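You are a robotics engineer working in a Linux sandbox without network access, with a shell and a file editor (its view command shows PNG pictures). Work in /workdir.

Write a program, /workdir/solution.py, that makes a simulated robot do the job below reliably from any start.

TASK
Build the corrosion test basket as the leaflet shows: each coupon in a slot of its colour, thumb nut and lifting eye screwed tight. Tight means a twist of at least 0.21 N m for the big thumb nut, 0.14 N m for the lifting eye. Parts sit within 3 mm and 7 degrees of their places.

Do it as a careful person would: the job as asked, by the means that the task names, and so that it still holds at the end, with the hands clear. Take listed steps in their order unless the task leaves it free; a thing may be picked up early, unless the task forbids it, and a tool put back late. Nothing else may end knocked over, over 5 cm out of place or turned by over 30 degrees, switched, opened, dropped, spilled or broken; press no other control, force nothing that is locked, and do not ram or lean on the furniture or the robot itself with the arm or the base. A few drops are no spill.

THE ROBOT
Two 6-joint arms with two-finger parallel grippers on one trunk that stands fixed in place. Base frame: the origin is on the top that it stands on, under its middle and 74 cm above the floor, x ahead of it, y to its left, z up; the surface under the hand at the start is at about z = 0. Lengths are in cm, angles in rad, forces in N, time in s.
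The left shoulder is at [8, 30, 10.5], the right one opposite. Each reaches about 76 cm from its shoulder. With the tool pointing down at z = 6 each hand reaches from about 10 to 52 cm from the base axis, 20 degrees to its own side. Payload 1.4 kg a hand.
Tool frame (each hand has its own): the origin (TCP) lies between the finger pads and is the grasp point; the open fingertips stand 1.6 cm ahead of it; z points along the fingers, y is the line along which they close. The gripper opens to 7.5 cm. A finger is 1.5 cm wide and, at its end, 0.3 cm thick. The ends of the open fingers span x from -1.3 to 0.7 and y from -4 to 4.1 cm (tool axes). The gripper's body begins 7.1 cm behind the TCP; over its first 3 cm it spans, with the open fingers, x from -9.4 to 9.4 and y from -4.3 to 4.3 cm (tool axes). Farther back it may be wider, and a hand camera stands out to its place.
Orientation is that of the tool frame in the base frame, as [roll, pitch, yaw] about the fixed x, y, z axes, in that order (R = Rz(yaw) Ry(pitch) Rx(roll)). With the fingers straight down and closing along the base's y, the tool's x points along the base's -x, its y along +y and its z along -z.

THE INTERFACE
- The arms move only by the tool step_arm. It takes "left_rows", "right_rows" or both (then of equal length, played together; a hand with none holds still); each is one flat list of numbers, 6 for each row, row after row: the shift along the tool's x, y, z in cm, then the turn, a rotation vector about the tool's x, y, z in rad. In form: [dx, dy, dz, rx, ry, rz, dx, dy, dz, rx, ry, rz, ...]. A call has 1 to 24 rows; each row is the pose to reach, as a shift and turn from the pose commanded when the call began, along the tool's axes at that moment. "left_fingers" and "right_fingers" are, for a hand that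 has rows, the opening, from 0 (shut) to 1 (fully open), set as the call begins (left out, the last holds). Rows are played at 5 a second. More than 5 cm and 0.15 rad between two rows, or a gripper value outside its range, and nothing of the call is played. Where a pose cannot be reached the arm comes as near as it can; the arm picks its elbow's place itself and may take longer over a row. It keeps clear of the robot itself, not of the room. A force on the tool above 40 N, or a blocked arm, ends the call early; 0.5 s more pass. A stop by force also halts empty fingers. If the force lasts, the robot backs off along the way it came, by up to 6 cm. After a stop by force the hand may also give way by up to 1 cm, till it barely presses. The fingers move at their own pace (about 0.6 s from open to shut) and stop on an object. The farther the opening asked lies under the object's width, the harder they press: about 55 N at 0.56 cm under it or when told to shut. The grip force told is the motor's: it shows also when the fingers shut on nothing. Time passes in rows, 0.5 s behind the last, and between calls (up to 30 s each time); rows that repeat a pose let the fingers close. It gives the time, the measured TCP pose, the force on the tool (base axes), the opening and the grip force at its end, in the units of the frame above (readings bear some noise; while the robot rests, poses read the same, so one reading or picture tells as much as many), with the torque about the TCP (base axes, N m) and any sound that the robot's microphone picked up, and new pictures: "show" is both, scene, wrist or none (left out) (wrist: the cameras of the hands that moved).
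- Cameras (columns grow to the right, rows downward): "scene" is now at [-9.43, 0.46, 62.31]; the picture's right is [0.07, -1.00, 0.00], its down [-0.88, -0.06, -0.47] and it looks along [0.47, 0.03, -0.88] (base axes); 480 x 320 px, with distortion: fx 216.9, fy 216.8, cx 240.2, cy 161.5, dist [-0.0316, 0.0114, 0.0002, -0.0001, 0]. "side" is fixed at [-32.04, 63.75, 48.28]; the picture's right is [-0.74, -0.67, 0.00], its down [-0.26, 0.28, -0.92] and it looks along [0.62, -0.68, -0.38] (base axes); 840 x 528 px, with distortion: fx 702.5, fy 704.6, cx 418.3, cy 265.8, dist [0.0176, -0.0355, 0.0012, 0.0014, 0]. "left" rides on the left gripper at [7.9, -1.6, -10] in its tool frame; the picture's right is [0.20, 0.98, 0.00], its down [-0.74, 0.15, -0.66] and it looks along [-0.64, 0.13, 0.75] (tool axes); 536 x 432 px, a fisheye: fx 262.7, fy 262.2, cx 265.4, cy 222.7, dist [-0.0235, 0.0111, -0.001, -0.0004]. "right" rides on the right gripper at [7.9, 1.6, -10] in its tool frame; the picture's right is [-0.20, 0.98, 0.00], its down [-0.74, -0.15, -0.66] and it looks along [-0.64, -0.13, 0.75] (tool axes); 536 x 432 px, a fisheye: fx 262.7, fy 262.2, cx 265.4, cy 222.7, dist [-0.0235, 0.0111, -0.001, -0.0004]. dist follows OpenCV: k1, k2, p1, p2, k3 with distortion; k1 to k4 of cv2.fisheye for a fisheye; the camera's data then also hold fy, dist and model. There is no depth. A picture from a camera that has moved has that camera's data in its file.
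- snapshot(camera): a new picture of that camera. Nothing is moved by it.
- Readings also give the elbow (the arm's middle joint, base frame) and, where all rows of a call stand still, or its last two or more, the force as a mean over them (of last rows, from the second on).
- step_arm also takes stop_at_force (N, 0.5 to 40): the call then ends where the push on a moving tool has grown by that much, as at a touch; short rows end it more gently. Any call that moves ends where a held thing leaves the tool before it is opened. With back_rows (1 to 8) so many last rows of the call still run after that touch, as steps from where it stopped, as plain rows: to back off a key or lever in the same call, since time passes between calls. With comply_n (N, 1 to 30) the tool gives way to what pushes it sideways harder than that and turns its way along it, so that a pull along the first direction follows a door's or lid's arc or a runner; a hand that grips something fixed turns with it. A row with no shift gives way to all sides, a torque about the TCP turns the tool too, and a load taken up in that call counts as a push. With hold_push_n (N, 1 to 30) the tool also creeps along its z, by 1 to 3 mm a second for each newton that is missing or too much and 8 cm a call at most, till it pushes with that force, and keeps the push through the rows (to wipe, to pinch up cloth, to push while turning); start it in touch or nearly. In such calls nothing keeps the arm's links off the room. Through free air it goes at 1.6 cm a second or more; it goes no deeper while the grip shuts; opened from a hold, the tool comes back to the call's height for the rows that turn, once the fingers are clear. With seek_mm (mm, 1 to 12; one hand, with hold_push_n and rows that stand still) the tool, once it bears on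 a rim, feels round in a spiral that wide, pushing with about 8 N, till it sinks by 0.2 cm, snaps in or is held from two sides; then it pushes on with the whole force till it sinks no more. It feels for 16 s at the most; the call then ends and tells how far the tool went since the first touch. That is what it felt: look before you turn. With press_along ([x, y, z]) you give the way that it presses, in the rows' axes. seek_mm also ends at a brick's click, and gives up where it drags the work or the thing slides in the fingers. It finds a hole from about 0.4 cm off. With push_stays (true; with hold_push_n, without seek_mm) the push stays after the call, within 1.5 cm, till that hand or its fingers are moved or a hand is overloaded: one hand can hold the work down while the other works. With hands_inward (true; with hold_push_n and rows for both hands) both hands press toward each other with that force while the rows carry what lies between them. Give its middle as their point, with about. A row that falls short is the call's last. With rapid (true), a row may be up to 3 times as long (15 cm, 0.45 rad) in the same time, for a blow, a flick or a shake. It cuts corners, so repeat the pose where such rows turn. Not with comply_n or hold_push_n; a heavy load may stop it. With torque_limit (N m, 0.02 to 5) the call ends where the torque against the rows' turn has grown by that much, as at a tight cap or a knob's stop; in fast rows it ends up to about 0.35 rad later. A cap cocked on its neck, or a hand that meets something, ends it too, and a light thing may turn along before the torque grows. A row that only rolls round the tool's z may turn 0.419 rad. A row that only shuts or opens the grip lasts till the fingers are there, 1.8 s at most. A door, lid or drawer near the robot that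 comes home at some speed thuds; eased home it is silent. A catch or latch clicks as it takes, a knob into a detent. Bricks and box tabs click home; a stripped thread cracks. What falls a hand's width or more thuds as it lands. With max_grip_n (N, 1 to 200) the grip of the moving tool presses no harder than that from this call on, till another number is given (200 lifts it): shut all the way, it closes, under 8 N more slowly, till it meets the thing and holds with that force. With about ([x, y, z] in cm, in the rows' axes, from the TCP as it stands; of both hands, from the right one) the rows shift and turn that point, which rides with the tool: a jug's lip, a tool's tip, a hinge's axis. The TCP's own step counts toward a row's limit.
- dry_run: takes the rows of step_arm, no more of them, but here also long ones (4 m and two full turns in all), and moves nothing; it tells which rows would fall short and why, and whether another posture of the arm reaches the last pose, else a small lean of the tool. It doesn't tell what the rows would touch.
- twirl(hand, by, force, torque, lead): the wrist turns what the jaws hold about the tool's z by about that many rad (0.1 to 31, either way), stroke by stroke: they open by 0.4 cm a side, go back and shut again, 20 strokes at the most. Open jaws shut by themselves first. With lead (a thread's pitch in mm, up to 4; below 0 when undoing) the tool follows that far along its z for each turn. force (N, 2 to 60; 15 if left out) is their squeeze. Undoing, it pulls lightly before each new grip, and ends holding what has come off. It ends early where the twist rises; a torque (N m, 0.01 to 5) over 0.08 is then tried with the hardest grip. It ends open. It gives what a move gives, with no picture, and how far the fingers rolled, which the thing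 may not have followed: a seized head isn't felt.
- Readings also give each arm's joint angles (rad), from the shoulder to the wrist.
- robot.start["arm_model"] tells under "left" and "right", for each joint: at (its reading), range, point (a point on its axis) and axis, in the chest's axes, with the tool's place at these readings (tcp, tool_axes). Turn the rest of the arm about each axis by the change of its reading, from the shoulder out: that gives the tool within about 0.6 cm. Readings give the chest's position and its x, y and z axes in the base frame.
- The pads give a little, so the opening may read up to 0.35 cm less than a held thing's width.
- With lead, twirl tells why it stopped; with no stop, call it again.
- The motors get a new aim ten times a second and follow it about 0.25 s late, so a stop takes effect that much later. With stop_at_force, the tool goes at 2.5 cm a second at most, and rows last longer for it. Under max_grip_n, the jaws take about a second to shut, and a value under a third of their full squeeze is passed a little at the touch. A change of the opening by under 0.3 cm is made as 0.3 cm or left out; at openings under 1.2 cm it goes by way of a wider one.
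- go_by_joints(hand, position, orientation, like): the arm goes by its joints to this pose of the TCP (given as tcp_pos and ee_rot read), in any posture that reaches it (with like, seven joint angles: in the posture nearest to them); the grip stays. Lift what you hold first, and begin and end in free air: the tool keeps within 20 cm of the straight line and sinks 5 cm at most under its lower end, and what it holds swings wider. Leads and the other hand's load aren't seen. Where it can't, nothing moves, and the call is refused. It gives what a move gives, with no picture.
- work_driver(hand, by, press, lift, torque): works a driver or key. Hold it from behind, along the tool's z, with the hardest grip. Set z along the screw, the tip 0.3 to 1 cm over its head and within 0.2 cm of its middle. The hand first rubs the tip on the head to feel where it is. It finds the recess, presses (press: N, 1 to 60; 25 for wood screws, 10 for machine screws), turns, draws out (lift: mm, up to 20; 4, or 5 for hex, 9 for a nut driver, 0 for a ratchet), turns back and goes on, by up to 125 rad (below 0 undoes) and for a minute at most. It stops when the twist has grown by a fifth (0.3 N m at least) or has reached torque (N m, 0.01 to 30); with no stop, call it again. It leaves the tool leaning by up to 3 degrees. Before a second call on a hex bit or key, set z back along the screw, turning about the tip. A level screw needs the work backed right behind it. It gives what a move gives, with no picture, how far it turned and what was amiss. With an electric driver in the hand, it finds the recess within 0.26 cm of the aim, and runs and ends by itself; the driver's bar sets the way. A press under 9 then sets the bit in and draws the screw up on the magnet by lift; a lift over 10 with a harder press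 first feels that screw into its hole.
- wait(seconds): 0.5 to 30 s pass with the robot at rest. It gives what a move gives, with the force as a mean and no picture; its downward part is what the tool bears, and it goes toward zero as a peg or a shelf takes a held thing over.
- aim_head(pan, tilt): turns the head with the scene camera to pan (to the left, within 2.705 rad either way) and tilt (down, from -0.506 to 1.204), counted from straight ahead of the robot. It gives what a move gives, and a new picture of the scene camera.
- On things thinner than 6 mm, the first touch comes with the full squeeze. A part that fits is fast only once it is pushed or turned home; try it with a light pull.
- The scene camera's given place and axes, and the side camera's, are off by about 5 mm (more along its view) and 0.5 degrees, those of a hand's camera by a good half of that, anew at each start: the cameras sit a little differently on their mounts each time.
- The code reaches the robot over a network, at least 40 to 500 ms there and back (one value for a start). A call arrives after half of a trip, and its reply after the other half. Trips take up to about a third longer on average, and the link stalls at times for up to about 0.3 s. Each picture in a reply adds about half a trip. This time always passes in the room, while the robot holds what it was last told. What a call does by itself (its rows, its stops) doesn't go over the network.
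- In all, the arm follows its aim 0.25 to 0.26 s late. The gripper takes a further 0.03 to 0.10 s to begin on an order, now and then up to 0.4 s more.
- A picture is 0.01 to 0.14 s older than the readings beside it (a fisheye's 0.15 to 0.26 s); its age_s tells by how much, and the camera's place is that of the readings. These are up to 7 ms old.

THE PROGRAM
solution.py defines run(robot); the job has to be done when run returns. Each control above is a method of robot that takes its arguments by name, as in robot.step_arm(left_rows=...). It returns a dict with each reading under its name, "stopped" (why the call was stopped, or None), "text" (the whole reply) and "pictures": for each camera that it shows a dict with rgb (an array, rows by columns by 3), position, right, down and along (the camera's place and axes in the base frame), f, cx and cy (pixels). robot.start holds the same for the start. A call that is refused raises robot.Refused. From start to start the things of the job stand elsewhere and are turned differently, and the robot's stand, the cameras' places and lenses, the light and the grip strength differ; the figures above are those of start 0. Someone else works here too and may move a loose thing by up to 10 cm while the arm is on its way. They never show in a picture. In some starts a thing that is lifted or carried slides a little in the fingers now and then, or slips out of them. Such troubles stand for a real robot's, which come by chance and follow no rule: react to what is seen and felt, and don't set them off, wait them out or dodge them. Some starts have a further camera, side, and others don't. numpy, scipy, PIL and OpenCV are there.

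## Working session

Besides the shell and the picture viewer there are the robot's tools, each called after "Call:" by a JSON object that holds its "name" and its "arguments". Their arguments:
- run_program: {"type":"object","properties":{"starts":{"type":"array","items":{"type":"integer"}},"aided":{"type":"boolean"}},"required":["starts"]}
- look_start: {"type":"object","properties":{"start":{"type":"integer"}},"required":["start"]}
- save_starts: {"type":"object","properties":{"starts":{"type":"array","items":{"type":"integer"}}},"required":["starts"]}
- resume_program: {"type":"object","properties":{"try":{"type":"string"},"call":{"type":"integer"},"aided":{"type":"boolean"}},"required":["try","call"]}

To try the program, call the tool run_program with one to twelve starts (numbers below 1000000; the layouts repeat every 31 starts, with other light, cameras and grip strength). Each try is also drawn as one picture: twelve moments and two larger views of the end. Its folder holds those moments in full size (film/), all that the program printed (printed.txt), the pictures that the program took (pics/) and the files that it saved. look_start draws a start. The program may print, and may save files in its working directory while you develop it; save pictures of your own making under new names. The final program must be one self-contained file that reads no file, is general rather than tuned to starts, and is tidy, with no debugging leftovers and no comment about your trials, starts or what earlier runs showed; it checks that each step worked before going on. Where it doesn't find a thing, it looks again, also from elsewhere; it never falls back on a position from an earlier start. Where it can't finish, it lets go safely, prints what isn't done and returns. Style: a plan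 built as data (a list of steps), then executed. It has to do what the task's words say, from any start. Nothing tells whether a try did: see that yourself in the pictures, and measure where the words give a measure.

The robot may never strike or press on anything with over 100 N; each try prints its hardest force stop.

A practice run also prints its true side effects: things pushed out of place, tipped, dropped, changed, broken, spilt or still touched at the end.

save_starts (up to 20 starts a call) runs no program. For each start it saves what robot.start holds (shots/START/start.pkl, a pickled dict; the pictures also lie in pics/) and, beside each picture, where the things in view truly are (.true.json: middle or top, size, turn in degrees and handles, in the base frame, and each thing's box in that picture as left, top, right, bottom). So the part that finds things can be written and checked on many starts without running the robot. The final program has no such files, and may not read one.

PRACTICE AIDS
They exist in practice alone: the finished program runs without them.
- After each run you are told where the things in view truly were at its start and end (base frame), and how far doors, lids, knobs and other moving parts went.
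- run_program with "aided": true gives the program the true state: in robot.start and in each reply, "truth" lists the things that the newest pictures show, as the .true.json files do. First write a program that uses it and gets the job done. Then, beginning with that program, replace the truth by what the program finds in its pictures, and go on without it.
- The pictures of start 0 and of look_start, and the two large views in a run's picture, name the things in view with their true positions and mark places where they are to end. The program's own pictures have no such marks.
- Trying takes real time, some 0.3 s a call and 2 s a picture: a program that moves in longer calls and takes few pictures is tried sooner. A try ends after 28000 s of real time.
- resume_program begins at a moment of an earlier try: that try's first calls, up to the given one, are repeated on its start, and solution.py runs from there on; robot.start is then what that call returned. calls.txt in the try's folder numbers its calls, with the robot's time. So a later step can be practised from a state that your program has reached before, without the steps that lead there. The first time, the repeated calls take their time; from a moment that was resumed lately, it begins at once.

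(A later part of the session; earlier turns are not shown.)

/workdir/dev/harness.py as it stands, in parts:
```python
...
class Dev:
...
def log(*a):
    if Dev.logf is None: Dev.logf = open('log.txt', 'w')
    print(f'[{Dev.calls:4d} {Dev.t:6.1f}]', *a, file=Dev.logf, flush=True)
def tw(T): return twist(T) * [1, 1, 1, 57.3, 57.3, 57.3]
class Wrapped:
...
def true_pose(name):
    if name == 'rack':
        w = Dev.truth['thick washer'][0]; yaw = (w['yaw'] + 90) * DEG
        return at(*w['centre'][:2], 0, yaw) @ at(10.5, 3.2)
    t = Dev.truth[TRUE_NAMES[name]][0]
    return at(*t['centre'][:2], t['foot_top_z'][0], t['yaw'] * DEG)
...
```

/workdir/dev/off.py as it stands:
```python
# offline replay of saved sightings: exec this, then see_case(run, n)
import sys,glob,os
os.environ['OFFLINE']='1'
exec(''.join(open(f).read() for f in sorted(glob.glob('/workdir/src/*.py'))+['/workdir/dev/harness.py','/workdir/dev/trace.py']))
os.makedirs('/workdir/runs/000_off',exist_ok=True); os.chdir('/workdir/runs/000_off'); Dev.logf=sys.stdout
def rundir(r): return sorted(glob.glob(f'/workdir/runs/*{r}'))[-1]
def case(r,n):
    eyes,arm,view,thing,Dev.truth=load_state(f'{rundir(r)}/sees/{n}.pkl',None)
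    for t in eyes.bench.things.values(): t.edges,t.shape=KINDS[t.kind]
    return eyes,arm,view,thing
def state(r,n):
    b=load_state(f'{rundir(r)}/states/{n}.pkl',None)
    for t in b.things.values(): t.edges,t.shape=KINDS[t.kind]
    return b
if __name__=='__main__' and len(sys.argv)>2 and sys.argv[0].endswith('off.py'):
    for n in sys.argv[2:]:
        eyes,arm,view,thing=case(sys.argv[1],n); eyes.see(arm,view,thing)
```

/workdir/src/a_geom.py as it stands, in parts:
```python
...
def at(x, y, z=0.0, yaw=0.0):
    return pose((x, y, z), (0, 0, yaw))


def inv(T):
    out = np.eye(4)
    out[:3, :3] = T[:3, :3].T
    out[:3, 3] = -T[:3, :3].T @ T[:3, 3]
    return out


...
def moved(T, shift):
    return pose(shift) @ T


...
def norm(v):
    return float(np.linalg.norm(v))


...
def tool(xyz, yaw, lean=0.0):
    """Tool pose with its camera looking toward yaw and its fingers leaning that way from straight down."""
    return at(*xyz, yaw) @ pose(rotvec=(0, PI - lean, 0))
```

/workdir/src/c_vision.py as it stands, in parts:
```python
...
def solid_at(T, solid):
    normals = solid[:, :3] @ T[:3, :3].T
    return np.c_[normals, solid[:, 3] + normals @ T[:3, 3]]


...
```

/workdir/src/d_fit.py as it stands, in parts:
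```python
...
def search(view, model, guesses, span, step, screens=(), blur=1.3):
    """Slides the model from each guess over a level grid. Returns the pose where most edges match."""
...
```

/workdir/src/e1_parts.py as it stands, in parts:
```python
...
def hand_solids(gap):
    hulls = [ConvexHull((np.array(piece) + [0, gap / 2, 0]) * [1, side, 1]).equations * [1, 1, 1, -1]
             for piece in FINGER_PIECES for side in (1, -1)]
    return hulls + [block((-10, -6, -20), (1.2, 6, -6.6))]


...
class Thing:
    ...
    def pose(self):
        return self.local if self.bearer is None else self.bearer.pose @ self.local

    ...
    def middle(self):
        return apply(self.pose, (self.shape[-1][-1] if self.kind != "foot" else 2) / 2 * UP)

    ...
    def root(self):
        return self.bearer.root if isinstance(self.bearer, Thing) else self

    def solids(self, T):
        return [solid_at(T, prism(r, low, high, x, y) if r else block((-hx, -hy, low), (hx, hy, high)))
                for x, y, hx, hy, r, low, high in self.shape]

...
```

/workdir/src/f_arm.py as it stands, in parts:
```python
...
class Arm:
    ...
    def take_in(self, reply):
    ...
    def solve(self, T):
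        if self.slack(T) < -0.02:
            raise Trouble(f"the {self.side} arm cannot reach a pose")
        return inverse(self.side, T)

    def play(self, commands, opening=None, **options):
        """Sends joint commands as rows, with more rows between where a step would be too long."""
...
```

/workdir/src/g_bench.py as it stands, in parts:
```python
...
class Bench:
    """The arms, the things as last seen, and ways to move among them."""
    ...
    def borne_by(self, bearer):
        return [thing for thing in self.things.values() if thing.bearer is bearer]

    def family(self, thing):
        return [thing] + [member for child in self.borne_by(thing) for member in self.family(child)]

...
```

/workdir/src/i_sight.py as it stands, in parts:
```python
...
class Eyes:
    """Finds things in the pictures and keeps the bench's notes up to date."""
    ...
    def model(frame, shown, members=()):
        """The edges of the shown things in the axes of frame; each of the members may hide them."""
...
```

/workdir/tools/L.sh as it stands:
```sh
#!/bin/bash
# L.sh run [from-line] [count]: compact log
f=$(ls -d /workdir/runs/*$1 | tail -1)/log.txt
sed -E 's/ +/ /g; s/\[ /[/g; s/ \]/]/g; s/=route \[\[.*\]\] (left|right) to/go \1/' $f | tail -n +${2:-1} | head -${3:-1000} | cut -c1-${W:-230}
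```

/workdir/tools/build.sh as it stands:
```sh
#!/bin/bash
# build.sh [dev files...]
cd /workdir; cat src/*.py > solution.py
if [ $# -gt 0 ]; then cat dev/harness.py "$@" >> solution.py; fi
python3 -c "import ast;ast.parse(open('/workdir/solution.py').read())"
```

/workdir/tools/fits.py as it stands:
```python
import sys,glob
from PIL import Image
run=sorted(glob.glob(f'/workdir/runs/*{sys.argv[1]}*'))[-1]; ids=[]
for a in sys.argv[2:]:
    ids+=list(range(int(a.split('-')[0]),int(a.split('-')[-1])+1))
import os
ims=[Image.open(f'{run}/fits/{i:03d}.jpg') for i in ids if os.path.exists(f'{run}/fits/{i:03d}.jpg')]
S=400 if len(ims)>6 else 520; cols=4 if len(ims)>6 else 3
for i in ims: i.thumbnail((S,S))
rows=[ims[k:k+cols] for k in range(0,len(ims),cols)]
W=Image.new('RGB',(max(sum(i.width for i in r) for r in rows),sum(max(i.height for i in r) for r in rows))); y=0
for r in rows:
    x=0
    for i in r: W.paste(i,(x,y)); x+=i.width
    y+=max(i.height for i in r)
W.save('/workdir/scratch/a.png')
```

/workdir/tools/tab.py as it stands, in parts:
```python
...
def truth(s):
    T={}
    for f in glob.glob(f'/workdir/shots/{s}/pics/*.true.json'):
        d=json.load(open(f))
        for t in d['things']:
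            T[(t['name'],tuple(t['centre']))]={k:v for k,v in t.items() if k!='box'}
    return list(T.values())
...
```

Call:
{"name": "run_program", "arguments": {"starts": [0,3,7], "aided": true}}

```text
start 0: the program ran to its end; ended at 194 s after 77 calls; force stops 0; side effects: basket carrier is still touched; picture: runs/018_start0/film.png
truly, at the start (base frame, cm): basket foot middle [16.5, 8.7, 7.4], turned 83.0 degrees; slotted carrier middle [27.5, 26.7, 1.8], turned 87.0 degrees; keeper disc middle [41.9, 24.7, 1.2], turned -100.0 degrees; copper coupon middle [23.0, -13.3, 3.9], turned -89.0 degrees; brass coupon middle [39.8, -12.9, 3.9], turned -89.0 degrees; steel coupon middle [31.4, -13.1, 3.9], turned -89.0 degrees; copper coupon middle [35.6, -13.0, 3.9], turned -89.0 degrees; brass coupon middle [27.2, -13.2, 3.9], turned -89.0 degrees; steel coupon middle [44.0, -12.8, 3.9], turned -89.0 degrees; guard rod middle [35.8, -19.2, 4.5], turned -89.0 degrees; guard rod middle [40.0, -19.1, 4.5], turned -89.0 degrees; guard rod middle [44.2, -19.0, 4.5], turned -89.0 degrees; spacer sleeve middle [23.6, -25.2, 2.0], turned 103.0 degrees; thick washer middle [23.2, -19.5, 3.1], turned -89.0 degrees; big thumb nut middle [39.6, -28.3, 0.7], turned 125.0 degrees; lifting eye middle [28.5, 1.8, 0.8], turned -168.0 degrees
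truly, at the end (base frame, cm): basket foot middle [16.5, 8.7, 7.4], turned 83.0 degrees; slotted carrier middle [16.5, 8.6, 3.4], turned 84.0 degrees; keeper disc middle [41.9, 24.7, 1.2], turned -100.0 degrees; copper coupon middle [23.0, -13.3, 3.9], turned -89.0 degrees; brass coupon middle [39.8, -12.9, 3.9], turned -89.0 degrees; steel coupon middle [31.4, -13.1, 3.9], turned -89.0 degrees; copper coupon middle [35.6, -13.0, 3.9], turned -89.0 degrees; brass coupon middle [27.2, -13.2, 3.9], turned -89.0 degrees; steel coupon middle [44.0, -12.8, 3.9], turned -89.0 degrees; guard rod middle [35.8, -19.2, 4.5], turned -89.0 degrees; guard rod middle [40.0, -19.1, 4.5], turned -89.0 degrees; guard rod middle [44.2, -19.0, 4.5], turned -89.0 degrees; spacer sleeve middle [23.6, -25.2, 2.0], turned 103.0 degrees; thick washer middle [23.2, -19.5, 3.1], turned -89.0 degrees; big thumb nut middle [39.6, -28.3, 0.7], turned 125.0 degrees; lifting eye middle [28.5, 1.8, 0.8], turned -168.0 degrees
FAIL Trouble('the carrier does not go home')
t 193.7 calls 77

start 3: the program ran to its end; ended at 226 s after 101 calls; force stops 0; side effects: basket sleeve is still touched; picture: runs/018_start3/film.png
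truly, at the start (base frame, cm): basket foot middle [25.1, -2.0, 7.4], turned 87.0 degrees; slotted carrier middle [20.8, 18.8, 1.8], turned -108.0 degrees; keeper disc middle [40.1, 25.0, 1.2], turned 38.0 degrees; copper coupon middle [19.9, -16.9, 3.9], turned -86.0 degrees; brass coupon middle [36.7, -15.8, 3.9], turned -86.0 degrees; steel coupon middle [28.3, -16.3, 3.9], turned -86.0 degrees; copper coupon middle [32.5, -16.0, 3.9], turned -86.0 degrees; brass coupon middle [24.1, -16.6, 3.9], turned -86.0 degrees; steel coupon middle [40.8, -15.5, 3.9], turned -86.0 degrees; guard rod middle [32.9, -22.2, 4.5], turned -86.0 degrees; guard rod middle [37.1, -22.0, 4.5], turned -86.0 degrees; guard rod middle [41.2, -21.7, 4.5], turned -86.0 degrees; spacer sleeve middle [48.1, 4.7, 2.0], turned -55.0 degrees; thick washer middle [20.3, -23.1, 3.1], turned -86.0 degrees; big thumb nut middle [44.6, -5.8, 0.7], turned -91.0 degrees; lifting eye middle [35.5, -34.6, 0.8], turned -84.0 degrees
truly, at the end (base frame, cm): basket foot middle [17.2, -4.0, 7.4], turned 57.0 degrees; slotted carrier middle [17.2, -4.0, 3.4], turned 57.0 degrees; keeper disc middle [40.1, 25.0, 1.2], turned 38.0 degrees; copper coupon middle [19.9, -16.9, 3.9], turned -86.0 degrees; brass coupon middle [36.7, -15.8, 3.9], turned -86.0 degrees; steel coupon middle [28.3, -16.3, 3.9], turned -86.0 degrees; copper coupon middle [32.5, -16.0, 3.9], turned -86.0 degrees; brass coupon middle [24.1, -16.6, 3.9], turned -86.0 degrees; steel coupon middle [40.8, -15.5, 3.9], turned -86.0 degrees; guard rod middle [32.9, -22.2, 4.5], turned -86.0 degrees; guard rod middle [37.1, -22.0, 4.5], turned -86.0 degrees; guard rod middle [41.2, -21.7, 4.5], turned -86.0 degrees; spacer sleeve middle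 [15.3, -2.2, 18.3], turned 137.0 degrees; thick washer middle [20.3, -23.1, 3.1], turned -86.0 degrees; big thumb nut middle [44.6, -5.8, 0.7], turned -91.0 degrees; lifting eye middle [35.5, -34.6, 0.8], turned -84.0 degrees
FAIL Trouble('the sleeve is not in the hand as it was')
t 225.3 calls 101

start 7: the program ran to its end; ended at 164 s after 70 calls; force stops 0; side effects: basket carrier is still touched; picture: runs/018_start7/film.png
truly, at the start (base frame, cm): basket foot middle [25.0, 2.0, 7.4], turned 177.0 degrees; slotted carrier middle [18.4, 19.9, 1.8], turned 110.0 degrees; keeper disc middle [39.5, 11.8, 1.2], turned 5.0 degrees; copper coupon middle [24.5, -10.5, 3.9], turned -89.0 degrees; brass coupon middle [41.3, -10.2, 3.9], turned -89.0 degrees; steel coupon middle [32.9, -10.4, 3.9], turned -89.0 degrees; copper coupon middle [37.1, -10.3, 3.9], turned -89.0 degrees; brass coupon middle [28.7, -10.4, 3.9], turned -89.0 degrees; steel coupon middle [45.5, -10.2, 3.9], turned -89.0 degrees; guard rod middle [37.2, -16.5, 4.5], turned -89.0 degrees; guard rod middle [41.4, -16.4, 4.5], turned -89.0 degrees; guard rod middle [45.6, -16.4, 4.5], turned -89.0 degrees; spacer sleeve middle [18.9, -10.4, 2.0], turned 125.0 degrees; thick washer middle [24.6, -16.7, 3.1], turned -89.0 degrees; big thumb nut middle [36.6, 0.9, 0.7], turned 57.0 degrees; lifting eye middle [29.4, 13.2, 0.8], turned -167.0 degrees
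truly, at the end (base frame, cm): basket foot middle [15.6, -2.5, 7.4], turned -63.0 degrees; slotted carrier middle [15.7, -2.5, 3.4], turned -63.0 degrees; keeper disc middle [39.5, 11.8, 1.2], turned 5.0 degrees; copper coupon middle [24.5, -10.5, 3.9], turned -89.0 degrees; brass coupon middle [41.3, -10.2, 3.9], turned -89.0 degrees; steel coupon middle [32.9, -10.4, 3.9], turned -89.0 degrees; copper coupon middle [37.1, -10.3, 3.9], turned -89.0 degrees; brass coupon middle [28.7, -10.4, 3.9], turned -89.0 degrees; steel coupon middle [45.5, -10.2, 3.9], turned -89.0 degrees; guard rod middle [37.2, -16.5, 4.5], turned -89.0 degrees; guard rod middle [41.4, -16.4, 4.5], turned -89.0 degrees; guard rod middle [45.6, -16.4, 4.5], turned -89.0 degrees; spacer sleeve middle [18.9, -10.4, 2.0], turned 125.0 degrees; thick washer middle [24.6, -16.7, 3.1], turned -89.0 degrees; big thumb nut middle [36.6, 0.9, 0.7], turned 57.0 degrees; lifting eye middle [29.4, 13.2, 0.8], turned -167.0 degrees
FAIL Trouble('the carrier does not go home')
t 163.7 calls 70
```

```bash
cd /workdir && cat > tools/S.sh <<'EOF'
#!/bin/bash
# S.sh run state-pattern [count]: log from the line that matches
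W=${W:-200} /workdir/tools/L.sh $1 | awk -v p="$2" 'index($0,p){f=1} f' | grep -v "^\[[0-9. ]*\] \.*\(go \|look_at\|locate\|review\|fetch\)" | head -${3:-60}
EOF
chmod +x tools/S.sh; tools/S.sh 018_start0 "STATE" 60 | grep -v "fit[0-9]* sight"; echo; tools/S.sh 018_start3 "fit <fit sleeve" 30
```

```text
[24 58.9] STATE 24 foot
[24 58.9] stand <stand foot>
[25 58.9] .=station [None,3.13] 
[25 58.9] STATE 25 carrier
[25 58.9] fit <fit carrier>
[26 58.9] ..pick carrier grip(2.3 left)
[31 76.1] ...=see True left carrier est [25.87 26.77 0.03] yaw 87.6 tilt 0.3 TRUE [27.5, 26.7, 1.8] z0 0.0 yaw 87.0 tilt 0
[35 84.8] ...=settle None miss [-0.04 0.11 -0.04] rot [0.11 0.25 -0.11] droop [-3 -4 2 -1 1 2]
[36 86.6] ...=fingers None tcp [26.14 26.83 3.71] lean 15 gap 2.34 F [0.3 -1. -0.8] lag [-3 -5 3 -2 2 2]
[37 88.7] ..=pick True tcp [26.39 26.79 6.24] lean 14 gap 2.34 F [0.3 0.1 -3.9] lag [-4 -15 -9 45 1 2]
[37 88.7] ..set_down left carrier [12. -7.5 0.]
[40 96.3] fit19 refine_carrier share 0.99 n 175 moved [0.09 0.02 -0.02 -0.08 -0.05 0.02]
[40 96.3] ...=see True left carrier est [11.95 -7.47 2.97] yaw -59.6 tilt 0.7 inhand [-0.6 0.02 3.6] TRUE [13.6, -7.4, 4.5] z0 2.7 yaw -60.0 tilt 0
[41 99.0] ...let_go left carrier None
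[43 101.2] ....=fingers None tcp [11.53 -7.69 3.87] lean 15 gap 3.33 F [1.3 -0.7 0.5] lag [-2 -4 3 2 2 1]
[44 103.2] ...=let_go None tcp [11.6 -7.54 6.34] lean 15 gap 3.33 F [0.4 0.9 -0.6] lag [-3 -7 -8 7 -1 2]
[50 124.8] .....=see True right carrier est [13.62 -7.26 0.2] yaw -60.4 tilt 0.5 TRUE [13.4, -7.5, 1.8] z0 0.0 yaw -60.0 tilt 0
[50 124.8] ..pick carrier grip(2.3 left)
[55 144.5] ...=see True left carrier est [12.78 -7.31 0.03] yaw -58.3 tilt 0.1 TRUE [13.4, -7.5, 1.8] z0 0.0 yaw -60.0 tilt 0
[57 149.0] ...=settle None miss [-0.01 0.04 0.14] rot [0. -0.01 0.03] droop [-3 -2 3 -4 1 3]
[58 150.8] ...=fingers None tcp [13.29 -7.09 3.87] lean 25 gap 2.28 F [-0.4 1.5 0.2] lag [-4 -2 6 -7 1 5]
[59 152.9] ..=pick True tcp [13.44 -7.05 6.04] lean 25 gap 2.28 F [-0.4 -0.3 -3.5] lag [-4 -28 -8 16 -28 3]
[59 152.9] .insert left <fit carrier> [0. 0. 1.5]
[59 152.9] ..take_aim left <fit carrier> [0. 0. 1.5]
[62 163.6] fit26 refine_carrier share 0.92 n 166 moved [-0.08 0.01 -0.09 0.06 -0.21 -0.17]
[62 163.6] ...=see True left carrier est [7.95 7.32 15.92] yaw 85.3 tilt 1.6 inhand [-1.22 0.01 3.62] TRUE [8.8, 7.5, 17.4] z0 15.4 yaw 84.0 tilt 2
[62 163.6] ...=see True left foot est [15.63 8.7 -0.03] yaw 85.3 tilt 0.0 TRUE [16.5, 8.7, 7.4] z0 0.0 yaw 83.0 tilt 0
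[67 173.9] ..=settle None miss [-0.08 0.06 -0.07] rot [0.15 -0.23 0.2] droop [-4 -6 -4 -7 4 4]
[68 176.2] ..=push_to 0.03 to 12.30 rel [0.14 -0.04 12.33 -0.31 -0.27 -0.1] F [1.4 -0.7 -3.2]
[69 178.0] ..=push_to 0.03 to 9.80 rel [0.18 -0.06 9.83 -0.25 0.03 0.1] F [0.6 1.3 -3.4]
[70 179.8] ..=push_to 0.00 to 7.30 rel [0.17 -0.06 7.3 -0.27 -0.07 0.03] F [0.6 -0.2 -3.8]
[71 181.7] ..=push_to -0.04 to 4.80 rel [0.22 -0.02 4.76 -0.26 -0.28 0.02] F [0. -0.6 -3.3]
[75 190.0] ..=settle None miss [0.08 0.24 -0.06] rot [0.55 -0.08 0.21] droop [-7 -6 -8 -21 1 3]
[76 192.3] ..=push_to 0.03 to 0.50 rel [0.22 -0.05 0.53 -0.2 -0.57 0.15] F [-0.3 -0.1 -0.3]
[77 193.7] ..=push_to 0.89 to -0.45 rel [0.24 -0.23 0.44 -0.71 0. 0.8] F [-1.7 5. 3.5]
[77 193.7] Traceback (most recent call last):
 File "solution.py", line 1793, in run
 getattr(b, step.action)(step)
 ~~~~~~~~~~~~~~~~~~~~~~~^^^^^^
 File "solution.py", line 1749, in g
 try: r = f(self, *a, **k)
 ~^^^^^^^^^^^^^^^
 File "solution.py", line 1610, in fit
 self.insert(arm, step, step.seat @ turn)
 ~~~~~~~~~~~^^^^^^^^^^^^^^^^^^^^^^^^^^^^^
 File "solution.py", line 1749, in g
 try: r = f(self, *a, **k)
 ~^^^^^^^^^^^^^^^
 File "solution.py", line 1604, in insert
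 raise Trouble(f"the {thing.name} does not go home")
<run_path>.Trouble: the carrier does not go home


[89 194.6] fit <fit sleeve>
[90 194.6] ..pick sleeve grip(2.1 left)
[93 204.7] fit35 spot_sleeve share 0.79 n 49 moved [-0.08 -0.02 -0.16 -0. 0.27 0.]
[93 204.7] ...=see True left sleeve est [47.23 4.36 -0.16] yaw 0.0 tilt 0.0 TRUE [48.1, 4.7, 2.0] z0 0.0 yaw -55.0 tilt 0
[96 211.4] ...=settle None miss [0.13 -0.21 0.22] rot [-0.76 -0.3 -0.47] droop [0 3 -1 0 2 -1]
[97 214.1] ...=fingers None tcp [46.84 3.88 3.99] lean 30 gap 1.68 F [0.2 -0.3 -0.3] lag [-1 7 -4 6 3 2]
[98 216.2] ..=pick True tcp [46.9 3.89 6.43] lean 30 gap 1.68 F [1.4 -0.4 -0.1] lag [-2 -9 -2 6 2 0]
[98 216.2] .insert left <fit sleeve> [0. 0. 5.1]
[98 216.2] ..take_aim left <fit sleeve> [0. 0. 5.1]
[101 225.3] fit36 refine_sleeve share 0.51 n 18 moved [-0.15 -0.01 0.05 0.06 -0.39 0.01]
[101 225.3] ...=see False left sleeve est [14.52 -2.55 16.51] yaw -169.0 tilt 0.8 inhand [-1.57 -0. 3.89] TRUE [15.3, -2.2, 18.3] z0 16.3 yaw 137.0 tilt 1
[101 225.3] Traceback (most recent call last):
 File "solution.py", line 1793, in run
 getattr(b, step.action)(step)
 ~~~~~~~~~~~~~~~~~~~~~~~^^^^^^
 File "solution.py", line 1749, in g
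 try: r = f(self, *a, **k)
 ~^^^^^^^^^^^^^^^
 File "solution.py", line 1610, in fit
 self.insert(arm, step, step.seat @ turn)
 ~~~~~~~~~~~^^^^^^^^^^^^^^^^^^^^^^^^^^^^^
 File "solution.py", line 1749, in g
 try: r = f(self, *a, **k)
 ~^^^^^^^^^^^^^^^
 File "solution.py", line 1589, in insert
 self.take_aim(arm, step, seat)
 ~~~~~~~~~~~~~^^^^^^^^^^^^^^^^^
 File "solution.py", line 1749, in g
 try: r = f(self, *a, **k)
 ~^^^^^^^^^^^^^^^
```

```bash
cd /workdir; cat > dev/c1.py <<'EOF'
exec(open('/workdir/dev/off.py').read())
fit=_fit
for r in sys.argv[1:]:
  for n in sorted(int(os.path.basename(f)[:-4]) for f in glob.glob(rundir(r)+'/sees/*.pkl')):
    eyes,arm,view,thing=case(r,n); th=eyes.bench.things; cam=view.pose[:3,3]
    shown=[]
    for k in ('foot','carrier','keeper','rack','nut','sleeve'):
        t=th[k]
        if isinstance(t.bearer,Arm): continue
        T=true_pose(k)
        if k=='rack':
            c=np.array([x['centre'][:2] for kk in ('copper','brass','steel') for x in Dev.truth[kk+' coupon']]); dirn=np.linalg.svd(c-c.mean(0))[2][0]; dirn*=np.sign(dirn[0])
            T=at(*c.mean(0),0,np.arctan2(dirn[1],dirn[0]))@at(0,-3.0)
        if k==thing.root.name or (isinstance(thing.bearer,Arm) and k=='foot') or (k=='foot' and thing.kind=='eye'): shift=(T-t.pose)[:3,3]*[1,1,0]
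        t.local,t.bearer=T,None
        if norm(t.middle-cam)<45: shown+=eyes.bench.family(t)
    if isinstance(thing.bearer,Arm) and thing.kind=='foot': continue
    view.pose=moved(view.pose,shift); scr=[solid_at(moved(arm.pose,shift),s) for s in hand_solids(arm.gap)]+[s for h in eyes.bench.borne_by(arm) for s in h.solids(moved(h.pose,shift))]
    F=at(*th[thing.root.name if not isinstance(thing.bearer,Arm) else 'foot'].middle[:2]) if not isinstance(thing.bearer,Arm) else at(*th['foot'].middle[:2]); m=Eyes.model(F,shown,shown)
    G=search(view,m,[F@at(0,0,z,y) for z in (-.3,0,.3) for y in (-.03,-.015,0,.015,.03)],1.2,.15,scr)
    f=fit(view,m,G,[1,1,.5,.03,.03,.03],scr,(8,6,5,4,3,2,1.5,1.5))
    C=F@inv(f.pose); tcp=moved(arm.pose,shift)
    print(r[-2:],n,arm.side[0],thing.name[:5],'q',arm.read,'sh %.2f n %d'%(f.share,f.count),'tcp z err %.2f'%(tcp-C@tcp)[2,3],'tilt',tw(inv(C))[3:5],'sd %.2f'%np.sqrt(np.linalg.inv(f.information+1e-3*np.eye(6))[2,2]))
EOF
python3 dev/c1.py 018_start0 018_start7; python3 tools/fits.py 018_start3 27-36
```

```text
t0 3 l keepe q [-0.12  0.04  1.66  1.08  0.    0.01] sh 0.98 n 155 tcp z err 0.10 tilt [-1.8  -2.86] sd 0.02
t0 6 l carri q [-0.11 -0.53  2.06  1.19 -0.01  0.01] sh 0.98 n 347 tcp z err 0.10 tilt [0.07 0.03] sd 0.01
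t0 9 l foot q [-1.06 -0.49  1.93  1.3  -0.    0.02] sh 0.97 n 419 tcp z err 0.14 tilt [-0.18  0.11] sd 0.01
t0 12 l eye q [-0.86  0.03  1.81  0.9  -0.01 -0.  ] sh 0.85 n 353 tcp z err 0.08 tilt [-0.13 -0.02] sd 0.01
t0 13 r rack q [ 0.49 -0.5   1.96  1.14  0.    0.  ] sh 0.85 n 416 tcp z err -0.30 tilt [-2.07  0.52] sd 0.01
t0 15 r sleev q [ 0.38 -0.59  2.2   1.21 -0.15 -0.33] sh 0.85 n 323 tcp z err 0.01 tilt [-0.06 -0.12] sd 0.02
t0 17 r nut q [ 0.07 -0.04  1.88  0.96 -0.03  0.01] sh 0.79 n 223 tcp z err 0.04 tilt [-0.21  0.  ] sd 0.02
t0 18 l carri q [-0.12  0.19  1.92  1.23 -0.03  0.09] sh 0.88 n 197 tcp z err 0.09 tilt [-0.1  -0.26] sd 0.01
t0 19 l carri q [-1.61  0.65  1.26  1.32  0.21 -0.97] sh 0.94 n 213 tcp z err 0.27 tilt [-0.27  0.02] sd 0.02
t0 21 r carri q [ 1.31 -0.48  2.04  1.24 -0.03  0.01] sh 0.86 n 604 tcp z err 0.21 tilt [0.53 0.23] sd 0.01
t0 25 l carri q [-1.07  0.54  1.49  1.17 -0.42  1.31] sh 0.91 n 416 tcp z err 0.07 tilt [-0.22  0.15] sd 0.01
t0 26 l carri q [-2.02 -0.21  1.84  1.49  0.41 -1.48] sh 0.93 n 179 tcp z err 0.19 tilt [-0.22 -0.08] sd 0.04
t0 27 l foot q [-2.02 -0.21  1.84  1.49  0.41 -1.48] sh 0.93 n 181 tcp z err 0.19 tilt [-0.22 -0.08] sd 0.04
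t7 3 l keepe q [-0.48  0.08  1.62  1.08 -0.01 -0.01] sh 0.85 n 453 tcp z err -0.68 tilt [4.19 0.51] sd 0.01
t7 5 l carri q [-0.67 -0.74  2.15  1.42  0.05 -0.03] sh 0.97 n 365 tcp z err 0.07 tilt [ 0.16 -0.3 ] sd 0.02
t7 8 l foot q [-0.98 -0.11  1.67  1.26  0.06 -0.01] sh 0.81 n 556 tcp z err 0.11 tilt [-0.96 -0.33] sd 0.01
t7 13 l eye q [-0.63 -0.24  2.04  1.02  0.07  0.01] sh 0.91 n 515 tcp z err -0.02 tilt [-0.15 -0.09] sd 0.01
t7 16 l nut q [-0.8   0.29  1.49  1.04  0.18  0.31] sh 0.89 n 403 tcp z err 0.02 tilt [-0.11 -0.11] sd 0.01
t7 18 r rack q [ 0.51 -0.43  1.93  1.09 -0.   -0.  ] sh 0.82 n 447 tcp z err -0.04 tilt [0.13 0.28] sd 0.01
t7 21 r sleev q [ 1.02 -0.49  2.14  1.08  0.02  0.03] sh 0.81 n 382 tcp z err 0.04 tilt [ 0.39 -0.04] sd 0.01
t7 25 r foot q [ 1.09  0.27  1.28  1.3  -0.23 -0.78] sh 0.85 n 709 tcp z err 0.02 tilt [-0.1  -0.03] sd 0.01
t7 28 r foot q [ 1.28 -0.32  1.81  1.23  0.04  0.08] sh 0.86 n 497 tcp z err 0.09 tilt [0.39 0.04] sd 0.01
t7 31 l carri q [-1.39 -0.26  2.44  1.17  0.48 -1.08] sh 0.99 n 444 tcp z err 0.24 tilt [-0.2   0.29] sd 0.01
t7 32 l carri q [-1.08 -0.11  1.77  1.42 -0.32  1.86] sh 0.87 n 433 tcp z err 0.23 tilt [-0.76  0.19] sd 0.03
t7 33 l foot q [-1.08 -0.11  1.77  1.42 -0.32  1.86] sh 0.87 n 433 tcp z err 0.23 tilt [-0.76  0.19] sd 0.03
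```

View /workdir/scratch/a.png

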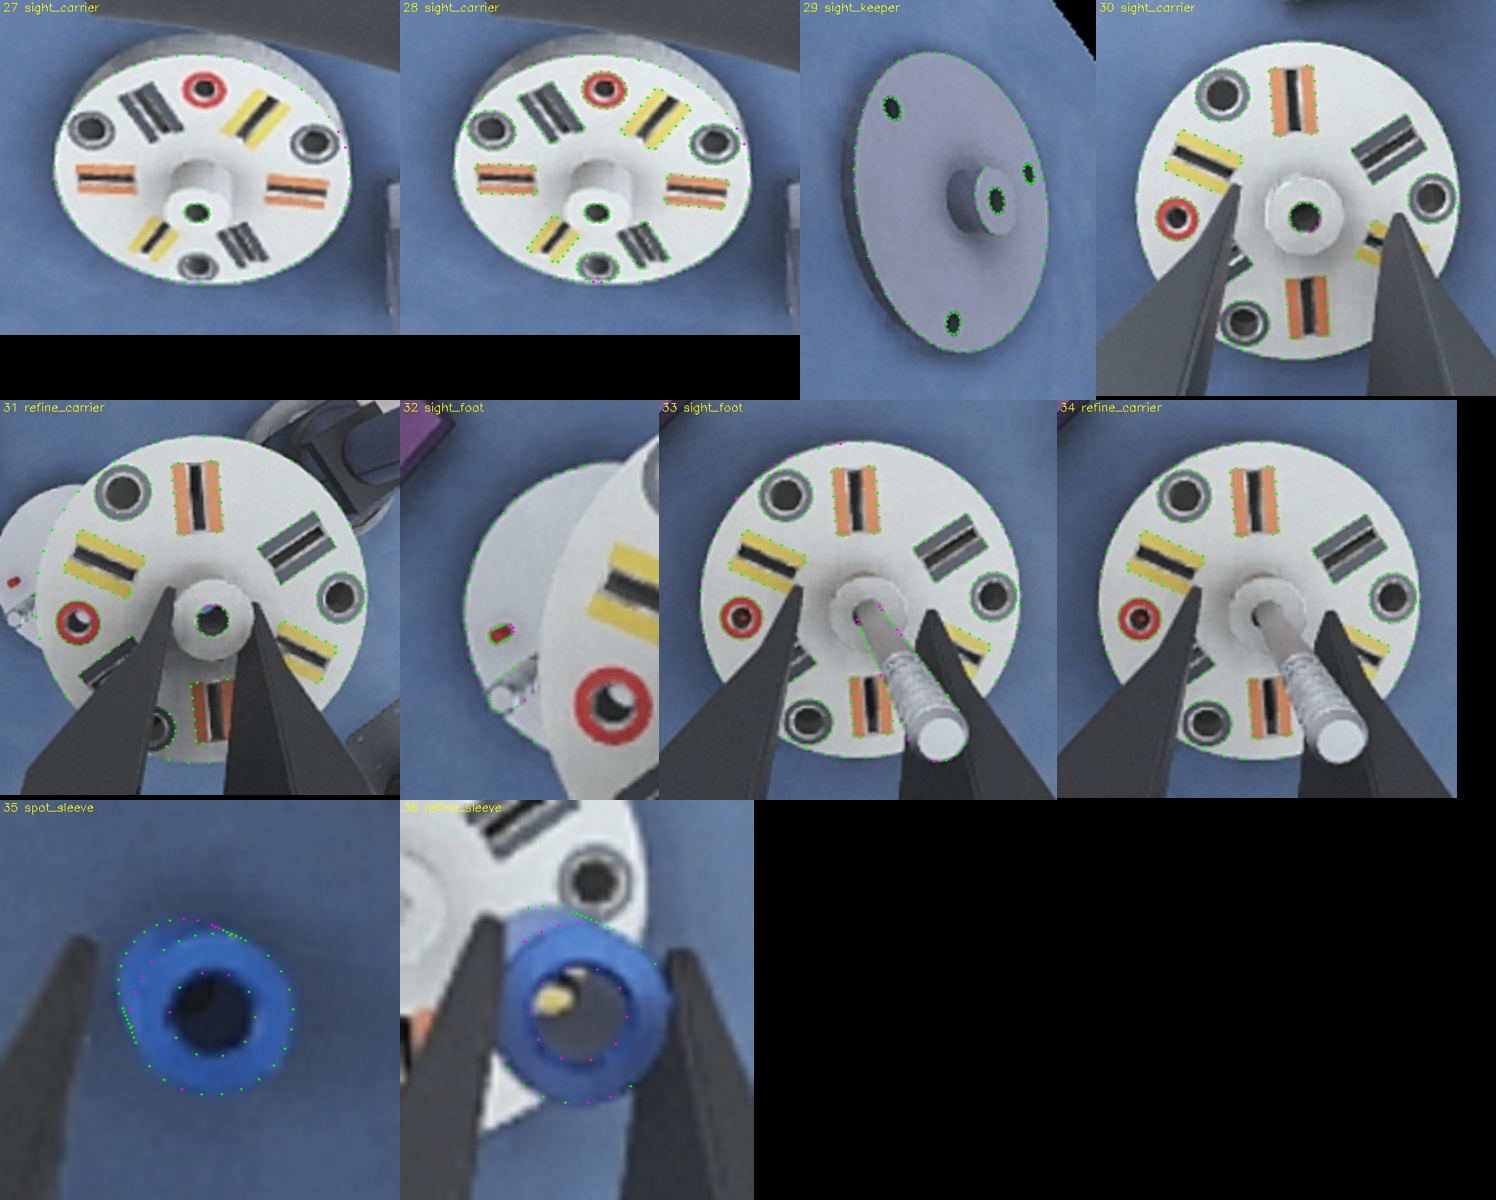

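```bash
cd /workdir && cat > dev/r3.py <<'EOF'
def run(robot):
    robot = Wrapped(robot); b = Bench(robot); arm = b.arms['left']; rng = np.random.default_rng(1)
    for T in (tool((25, 12, 16), -0.7, 0.3), tool((46, 20, 14), -0.6, 0.5)):
        q = arm.solve(T); arm.play(np.linspace(arm.read, q, 8)); arm.play([q] * 2); log('pose', q)
        c = q.copy()
        for d, n in ((1, 8), (-1, 12), (1, 10)):
            for k in range(n):
                before = arm.read; c = c + d * 0.004; arm.play([c] * (1 + k % 2))
                log(d, 'lag', np.round((c - arm.read) * 1000, 1), 'moved', np.round((arm.read - before) * 1000, 1))
        before = arm.read; r = robot.wait(seconds=3); arm.take_in(r); log('creep', np.round((arm.read - before) * 1000, 1))
        for size in (0.03, 0.03, 0.06, 0.06):
            for n in (1, 3):
                d = -d; c0 = c; c = c + d * size; arm.play(list(np.linspace(c0, c, n + 1)[1:]) + [c]); log('jump', d * size, n, 'lag', np.round((c - arm.read) * 1000, 1))
EOF
tools/build.sh dev/r3.py
```

```text
(no output)
```

Call:
{"name": "run_program", "arguments": {"starts": [3], "aided": true}}

```text
start 3: the program ran to its end; ended at 93 s after 82 calls; force stops 0; side effects: none; picture: runs/019_start3/film.png
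truly, at the start (base frame, cm): basket foot middle [25.1, -2.0, 7.4], turned 87.0 degrees; slotted carrier middle [20.8, 18.8, 1.8], turned -108.0 degrees; keeper disc middle [40.1, 25.0, 1.2], turned 38.0 degrees; copper coupon middle [19.9, -16.9, 3.9], turned -86.0 degrees; brass coupon middle [36.7, -15.8, 3.9], turned -86.0 degrees; steel coupon middle [28.3, -16.3, 3.9], turned -86.0 degrees; copper coupon middle [32.5, -16.0, 3.9], turned -86.0 degrees; brass coupon middle [24.1, -16.6, 3.9], turned -86.0 degrees; steel coupon middle [40.8, -15.5, 3.9], turned -86.0 degrees; guard rod middle [32.9, -22.2, 4.5], turned -86.0 degrees; guard rod middle [37.1, -22.0, 4.5], turned -86.0 degrees; guard rod middle [41.2, -21.7, 4.5], turned -86.0 degrees; spacer sleeve middle [48.1, 4.7, 2.0], turned -55.0 degrees; thick washer middle [20.3, -23.1, 3.1], turned -86.0 degrees; big thumb nut middle [44.6, -5.8, 0.7], turned -91.0 degrees; lifting eye middle [35.5, -34.6, 0.8], turned -84.0 degrees
truly, at the end (base frame, cm): basket foot middle [25.1, -2.0, 7.4], turned 87.0 degrees; slotted carrier middle [20.8, 18.8, 1.8], turned -108.0 degrees; keeper disc middle [40.1, 25.0, 1.2], turned 38.0 degrees; copper coupon middle [19.9, -16.9, 3.9], turned -86.0 degrees; brass coupon middle [36.7, -15.8, 3.9], turned -86.0 degrees; steel coupon middle [28.3, -16.3, 3.9], turned -86.0 degrees; copper coupon middle [32.5, -16.0, 3.9], turned -86.0 degrees; brass coupon middle [24.1, -16.6, 3.9], turned -86.0 degrees; steel coupon middle [40.8, -15.5, 3.9], turned -86.0 degrees; guard rod middle [32.9, -22.2, 4.5], turned -86.0 degrees; guard rod middle [37.1, -22.0, 4.5], turned -86.0 degrees; guard rod middle [41.2, -21.7, 4.5], turned -86.0 degrees; spacer sleeve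 middle [48.1, 4.7, 2.0], turned -55.0 degrees; thick washer middle [20.3, -23.1, 3.1], turned -86.0 degrees; big thumb nut middle [44.6, -5.8, 0.7], turned -91.0 degrees; lifting eye middle [35.5, -34.6, 0.8], turned -84.0 degrees
```

```bash
cd /workdir && tools/L.sh 019_start3
```

```text
[2 3.4] pose [-0.76 -0.14 1.81 1.18 0.02 0.06]
[3 4.3] 1 lag [-3.1 -6. 5. 1.3 11.3 7.3] moved [1.1 -0.2 0.5 -0. 5.5 1.8]
[4 5.3] 1 lag [-0.1 -2.5 8.5 4. 9.1 7.5] moved [1.1 0.5 0.5 1.3 6.2 3.8]
[5 6.2] 1 lag [0.8 2. 5.2 7.8 12.9 8.5] moved [3. -0.5 7.3 0.2 0.2 3.]
[6 7.2] 1 lag [6.3 6. 7.6 12.7 6.7 5.3] moved [-1.5 -0. 1.6 -0.9 10.2 7.2]
[7 8.1] 1 lag [5.3 3.1 7.1 11. 9.8 5.2] moved [5.1 6.9 4.5 5.7 0.8 4.1]
[8 9.2] 1 lag [6.9 6. 6.2 13.5 7.9 3.5] moved [2.3 1.1 4.9 1.5 5.9 5.6]
[9 10.0] 1 lag [6.1 6.6 2.5 14. 6. 3.2] moved [4.8 3.4 7.7 3.5 5.9 4.4]
[10 11.1] 1 lag [4.2 9.4 4.6 15.8 8. 5.] moved [5.9 1.2 1.9 2.2 2.1 2.2]
[11 12.0] -1 lag [5.5 5.1 0.6 10.2 5.3 1.7] moved [-5.3 0.3 0. 1.6 -1.3 -0.6]
[12 13.0] -1 lag [1.8 0.8 -2.8 5.9 1.2 -2.6] moved [-0.3 0.3 -0.7 0.4 0.1 0.3]
[13 13.9] -1 lag [-1.1 -2.7 -5.7 2.4 -2.5 -4.7] moved [-1.1 -0.5 -1.1 -0.5 -0.3 -1.9]
[14 14.9] -1 lag [-4.6 -7.1 -7.4 -2.2 -5.1 -2.3] moved [-0.5 0.4 -2.3 0.6 -1.4 -6.3]
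[15 15.9] -1 lag [-3.3 -7.4 -12.5 -4.6 -6.7 -3.7] moved [-5.4 -3.7 1.1 -1.6 -2.3 -2.6]
[16 17.0] -1 lag [-3.8 -10.8 -9. -9.2 -6.4 -0.2] moved [-3.4 -0.6 -7.4 0.6 -4.3 -7.5]
[17 17.8] -1 lag [-2.2 -12.1 -7.3 -11.6 -10.7 -2.7] moved [-5.6 -2.7 -5.7 -1.6 0.3 -1.5]
[18 18.9] -1 lag [-2.2 -11.4 -10.7 -8.7 -12.2 -5.5] moved [-4. -4.7 -0.5 -6.9 -2.5 -1.2]
[19 19.7] -1 lag [-6.2 -14.8 -5.7 -12.7 -6.7 -5.5] moved [0. -0.6 -9.1 0. -9.5 -4.1]
[20 20.8] -1 lag [-4.7 -11.8 -2.8 -12.4 -8.4 -4.9] moved [-5.5 -7. -6.9 -4.3 -2.3 -4.6]
[21 21.7] -1 lag [-7.2 -5.2 -4.4 -8.1 -7. -4.2] moved [-1.5 -10.6 -2.4 -8.3 -5.4 -4.6]
[22 22.7] -1 lag [-5. -9.2 -5.2 -12.3 -10.6 -6.5] moved [-6.2 0. -3.2 0.2 -0.4 -1.7]
[23 23.6] 1 lag [-3.8 -4.6 -2.5 -7.6 -5.7 0.1] moved [2.8 -0.6 1.3 -0.7 -0.9 -2.7]
[24 24.7] 1 lag [-1.9 0. 0.2 -2.9 -2.3 2.3] moved [2.1 -0.6 1.3 -0.7 0.6 1.8]
[25 25.5] 1 lag [-0.9 2.6 5.2 -0.6 -0.1 3.5] moved [3.1 1.4 -1.1 1.7 1.8 2.8]
[26 26.6] 1 lag [1.8 2.4 8.5 1.3 3. 6.7] moved [1.2 4.2 0.7 2.1 0.9 0.9]
[27 27.5] 1 lag [2.1 6.5 10.8 3.8 5.5 5.6] moved [3.8 -0. 1.7 1.5 1.4 5.]
[28 28.5] 1 lag [5.7 10. 3.7 8.1 4.7 2.1] moved [0.3 0.4 11.1 -0.2 4.8 7.5]
[29 29.4] 1 lag [5.9 14.2 5.3 10. 3.5 1.1] moved [3.9 -0.2 2.5 2.1 5.2 5.]
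[30 30.4] 1 lag [3.1 10.1 7.3 9. 7.7 5.5] moved [6.8 8.1 2. 5. -0.2 -0.5]
[31 31.3] 1 lag [2.5 10.1 7. 8.9 7.7 6.] moved [4.6 4. 4.3 4.1 4.1 3.6]
[32 32.4] 1 lag [2.1 9. 9.9 7.7 6.3 5.4] moved [4.5 5.1 1.1 5.3 5.3 4.6]
[33 36.0] creep [-0.4 0.3 0.5 0.5 2.5 2.3]
[34 37.1] jump -0.03 1 lag [-9.4 -15. -2.9 -16. -5.3 -1.5]
[35 38.6] jump 0.03 3 lag [6.6 8.5 10.6 9.4 4.5 6.8]
[36 39.7] jump -0.03 1 lag [-2.9 -13.6 -12.5 -8.2 -11.3 -4.9]
[37 41.2] jump 0.03 3 lag [1.1 10.3 4.2 14.4 10.4 10.2]
[38 42.5] jump -0.06 1 lag [-2.5 -9. -7. -14.1 -11.3 -5.5]
[39 43.9] jump 0.06 3 lag [0.1 8.6 11.7 8.7 10.7 11.2]
[40 45.2] jump -0.06 1 lag [2.1 -5.1 -13.6 -13.2 -9.4 -13.6]
[41 46.7] jump 0.06 3 lag [5.6 14.9 1.9 11.1 11.3 5.8]
[43 50.0] pose [-0.21 0.26 1.49 0.92 -0.18 -0.35]
[44 50.8] 1 lag [3. 9.3 -4.3 -5.2 -6.9 1.4] moved [4.2 4.7 0.2 0.5 -3. -0.3]
[45 51.9] 1 lag [6.4 14. -1.3 -0.4 -4.4 2.4] moved [0.7 -0.7 0.9 -0.8 1.5 3.]
[46 52.8] 1 lag [5.6 13.4 1.3 4.2 -0.3 0.9] moved [4.8 4.6 1.4 -0.6 -0.1 5.4]
[47 53.8] 1 lag [3.8 13.6 4. 7.8 4. 2.1] moved [5.8 3.8 1.3 0.4 -0.3 2.8]
[48 54.7] 1 lag [4.2 12.8 10.5 7. 7.1 4.3] moved [3.6 4.8 -2.5 4.9 0.9 1.8]
[49 55.8] 1 lag [3. 10.3 6.1 6.9 10.5 4.3] moved [5.2 6.4 8.5 4.1 0.6 4.]
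[50 56.6] 1 lag [5.3 11.4 7.7 8.7 5.3 4.6] moved [1.7 2.9 2.4 2.2 9.1 3.7]
[51 57.6] 1 lag [4.7 11.5 9.6 7.9 9.7 5.2] moved [4.6 3.9 2.1 4.7 -0.4 3.3]
[52 58.5] -1 lag [3.5 7. 4.9 4.3 5.1 0.6] moved [-2.8 0.5 0.7 -0.4 0.6 0.6]
[53 59.5] -1 lag [-2.1 3.4 1.3 -1.5 3.8 1.] moved [1.6 -0.4 -0.4 1.8 -2.7 -4.3]
[54 60.4] -1 lag [-3.4 -0.6 -2.4 -5.4 -1.4 -3.7] moved [-2.7 0. -0.4 -0.1 1.2 0.7]
[55 61.5] -1 lag [-3.8 -4. -2.2 -8.3 -4.4 -1.9] moved [-3.6 -0.6 -4.2 -1.1 -1. -5.8]
[56 62.3] -1 lag [-5.1 -8.1 -5.3 -7.8 -8.1 -5.4] moved [-2.6 0.1 -0.9 -4.4 -0.3 -0.5]
[57 63.4] -1 lag [-2.1 -11.8 -5.3 -10.6 -12.5 -8.5] moved [-7. -0.2 -4. -1.2 0.4 -1.]
[58 64.4] -1 lag [-3.7 -14.3 -7.1 -9.4 -5.4 -4.4] moved [-2.5 -1.5 -2.2 -5.2 -11.1 -8.1]
[59 65.4] -1 lag [-3.5 -15.2 -7.7 -10.7 -8.6 -4.6] moved [-4.1 -3.2 -3.5 -2.7 -0.8 -3.7]
[60 66.3] -1 lag [-3.4 -18.8 -1.3 -15.2 -11. -4.3] moved [-4.1 -0.4 -10.3 0.5 -1.6 -4.4]
[61 67.4] -1 lag [-3.6 -17.3 -2.9 -12.2 -8.8 -1.9] moved [-3.8 -5.5 -2.4 -7. -6.2 -6.4]
[62 68.3] -1 lag [-6.9 -14.8 -7.1 -11.3 -7.8 -4.2] moved [-0.7 -6.5 0.3 -4.9 -5. -1.7]
[63 69.4] -1 lag [-4.1 -14.9 -8.5 -12.2 -5.6 -5.5] moved [-6.9 -3.9 -2.6 -3.1 -6.2 -2.6]
[64 70.2] 1 lag [0.8 -9.4 -6.9 -6.7 -3.4 -1.5] moved [-0.8 -1.4 2.3 -1.6 1.8 -0.]
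[65 71.3] 1 lag [1.9 -6.2 -2.7 -2. 0.5 2.3] moved [2.8 0.7 -0.1 -0.6 0.1 0.1]
[66 72.1] 1 lag [4. -2.6 1.7 -0.1 4.3 4.] moved [1.9 0.5 -0.4 2.1 0.3 2.3]
[67 73.2] 1 lag [7.4 2.1 2.3 5.6 2.4 2.7] moved [0.7 -0.7 3.4 -1.6 5.8 5.3]
[68 74.1] 1 lag [8.2 4.4 6.4 6. 5.7 6.1] moved [3.1 1.7 -0.1 3.6 0.7 0.7]
[69 75.1] 1 lag [5.4 9.6 4.8 8.1 9.2 8.4] moved [6.8 -1.1 5.6 1.9 0.5 1.6]
[70 76.0] 1 lag [3.9 12. 7.6 8. 11.4 5.4] moved [5.6 1.5 1.2 4.1 1.9 7.1]
[71 77.1] 1 lag [5.9 11.3 8. 6. 7.5 2.9] moved [1.9 4.7 3.6 6. 7.8 6.5]
[72 78.0] 1 lag [6. 12. 6.6 7.6 6.3 6.] moved [3.9 3.3 5.4 2.3 5.3 0.9]
[73 79.0] 1 lag [1.8 14.4 2.6 12.4 11.5 5.3] moved [8.2 1.7 8. -0.8 -1.2 4.6]
[74 82.6] creep [0.6 1.5 -1.7 2.7 -1.1 -0.]
[75 83.7] jump -0.03 1 lag [-7.5 -16.3 -17.3 -8.1 -6.3 -3.4]
[76 85.2] jump 0.03 3 lag [3.9 11. 6.9 9.6 10.2 6.3]
[77 86.2] jump -0.03 1 lag [-0.6 -17.9 -11.6 -10.2 -11.8 -5.5]
[78 87.7] jump 0.03 3 lag [4. 12.5 7.5 11.8 13.8 3.9]
[79 88.9] jump -0.06 1 lag [-0.1 -22.9 -5.7 -11.6 -9.8 -7.4]
[80 90.4] jump 0.06 3 lag [8.4 16.3 -2. 19. 9.3 4.1]
[81 91.6] jump -0.06 1 lag [-2.2 -22.1 -10.5 -6.9 -8.3 -4.2]
[82 93.1] jump 0.06 3 lag [0.3 7.4 9.8 12.2 13.8 13.9]
```

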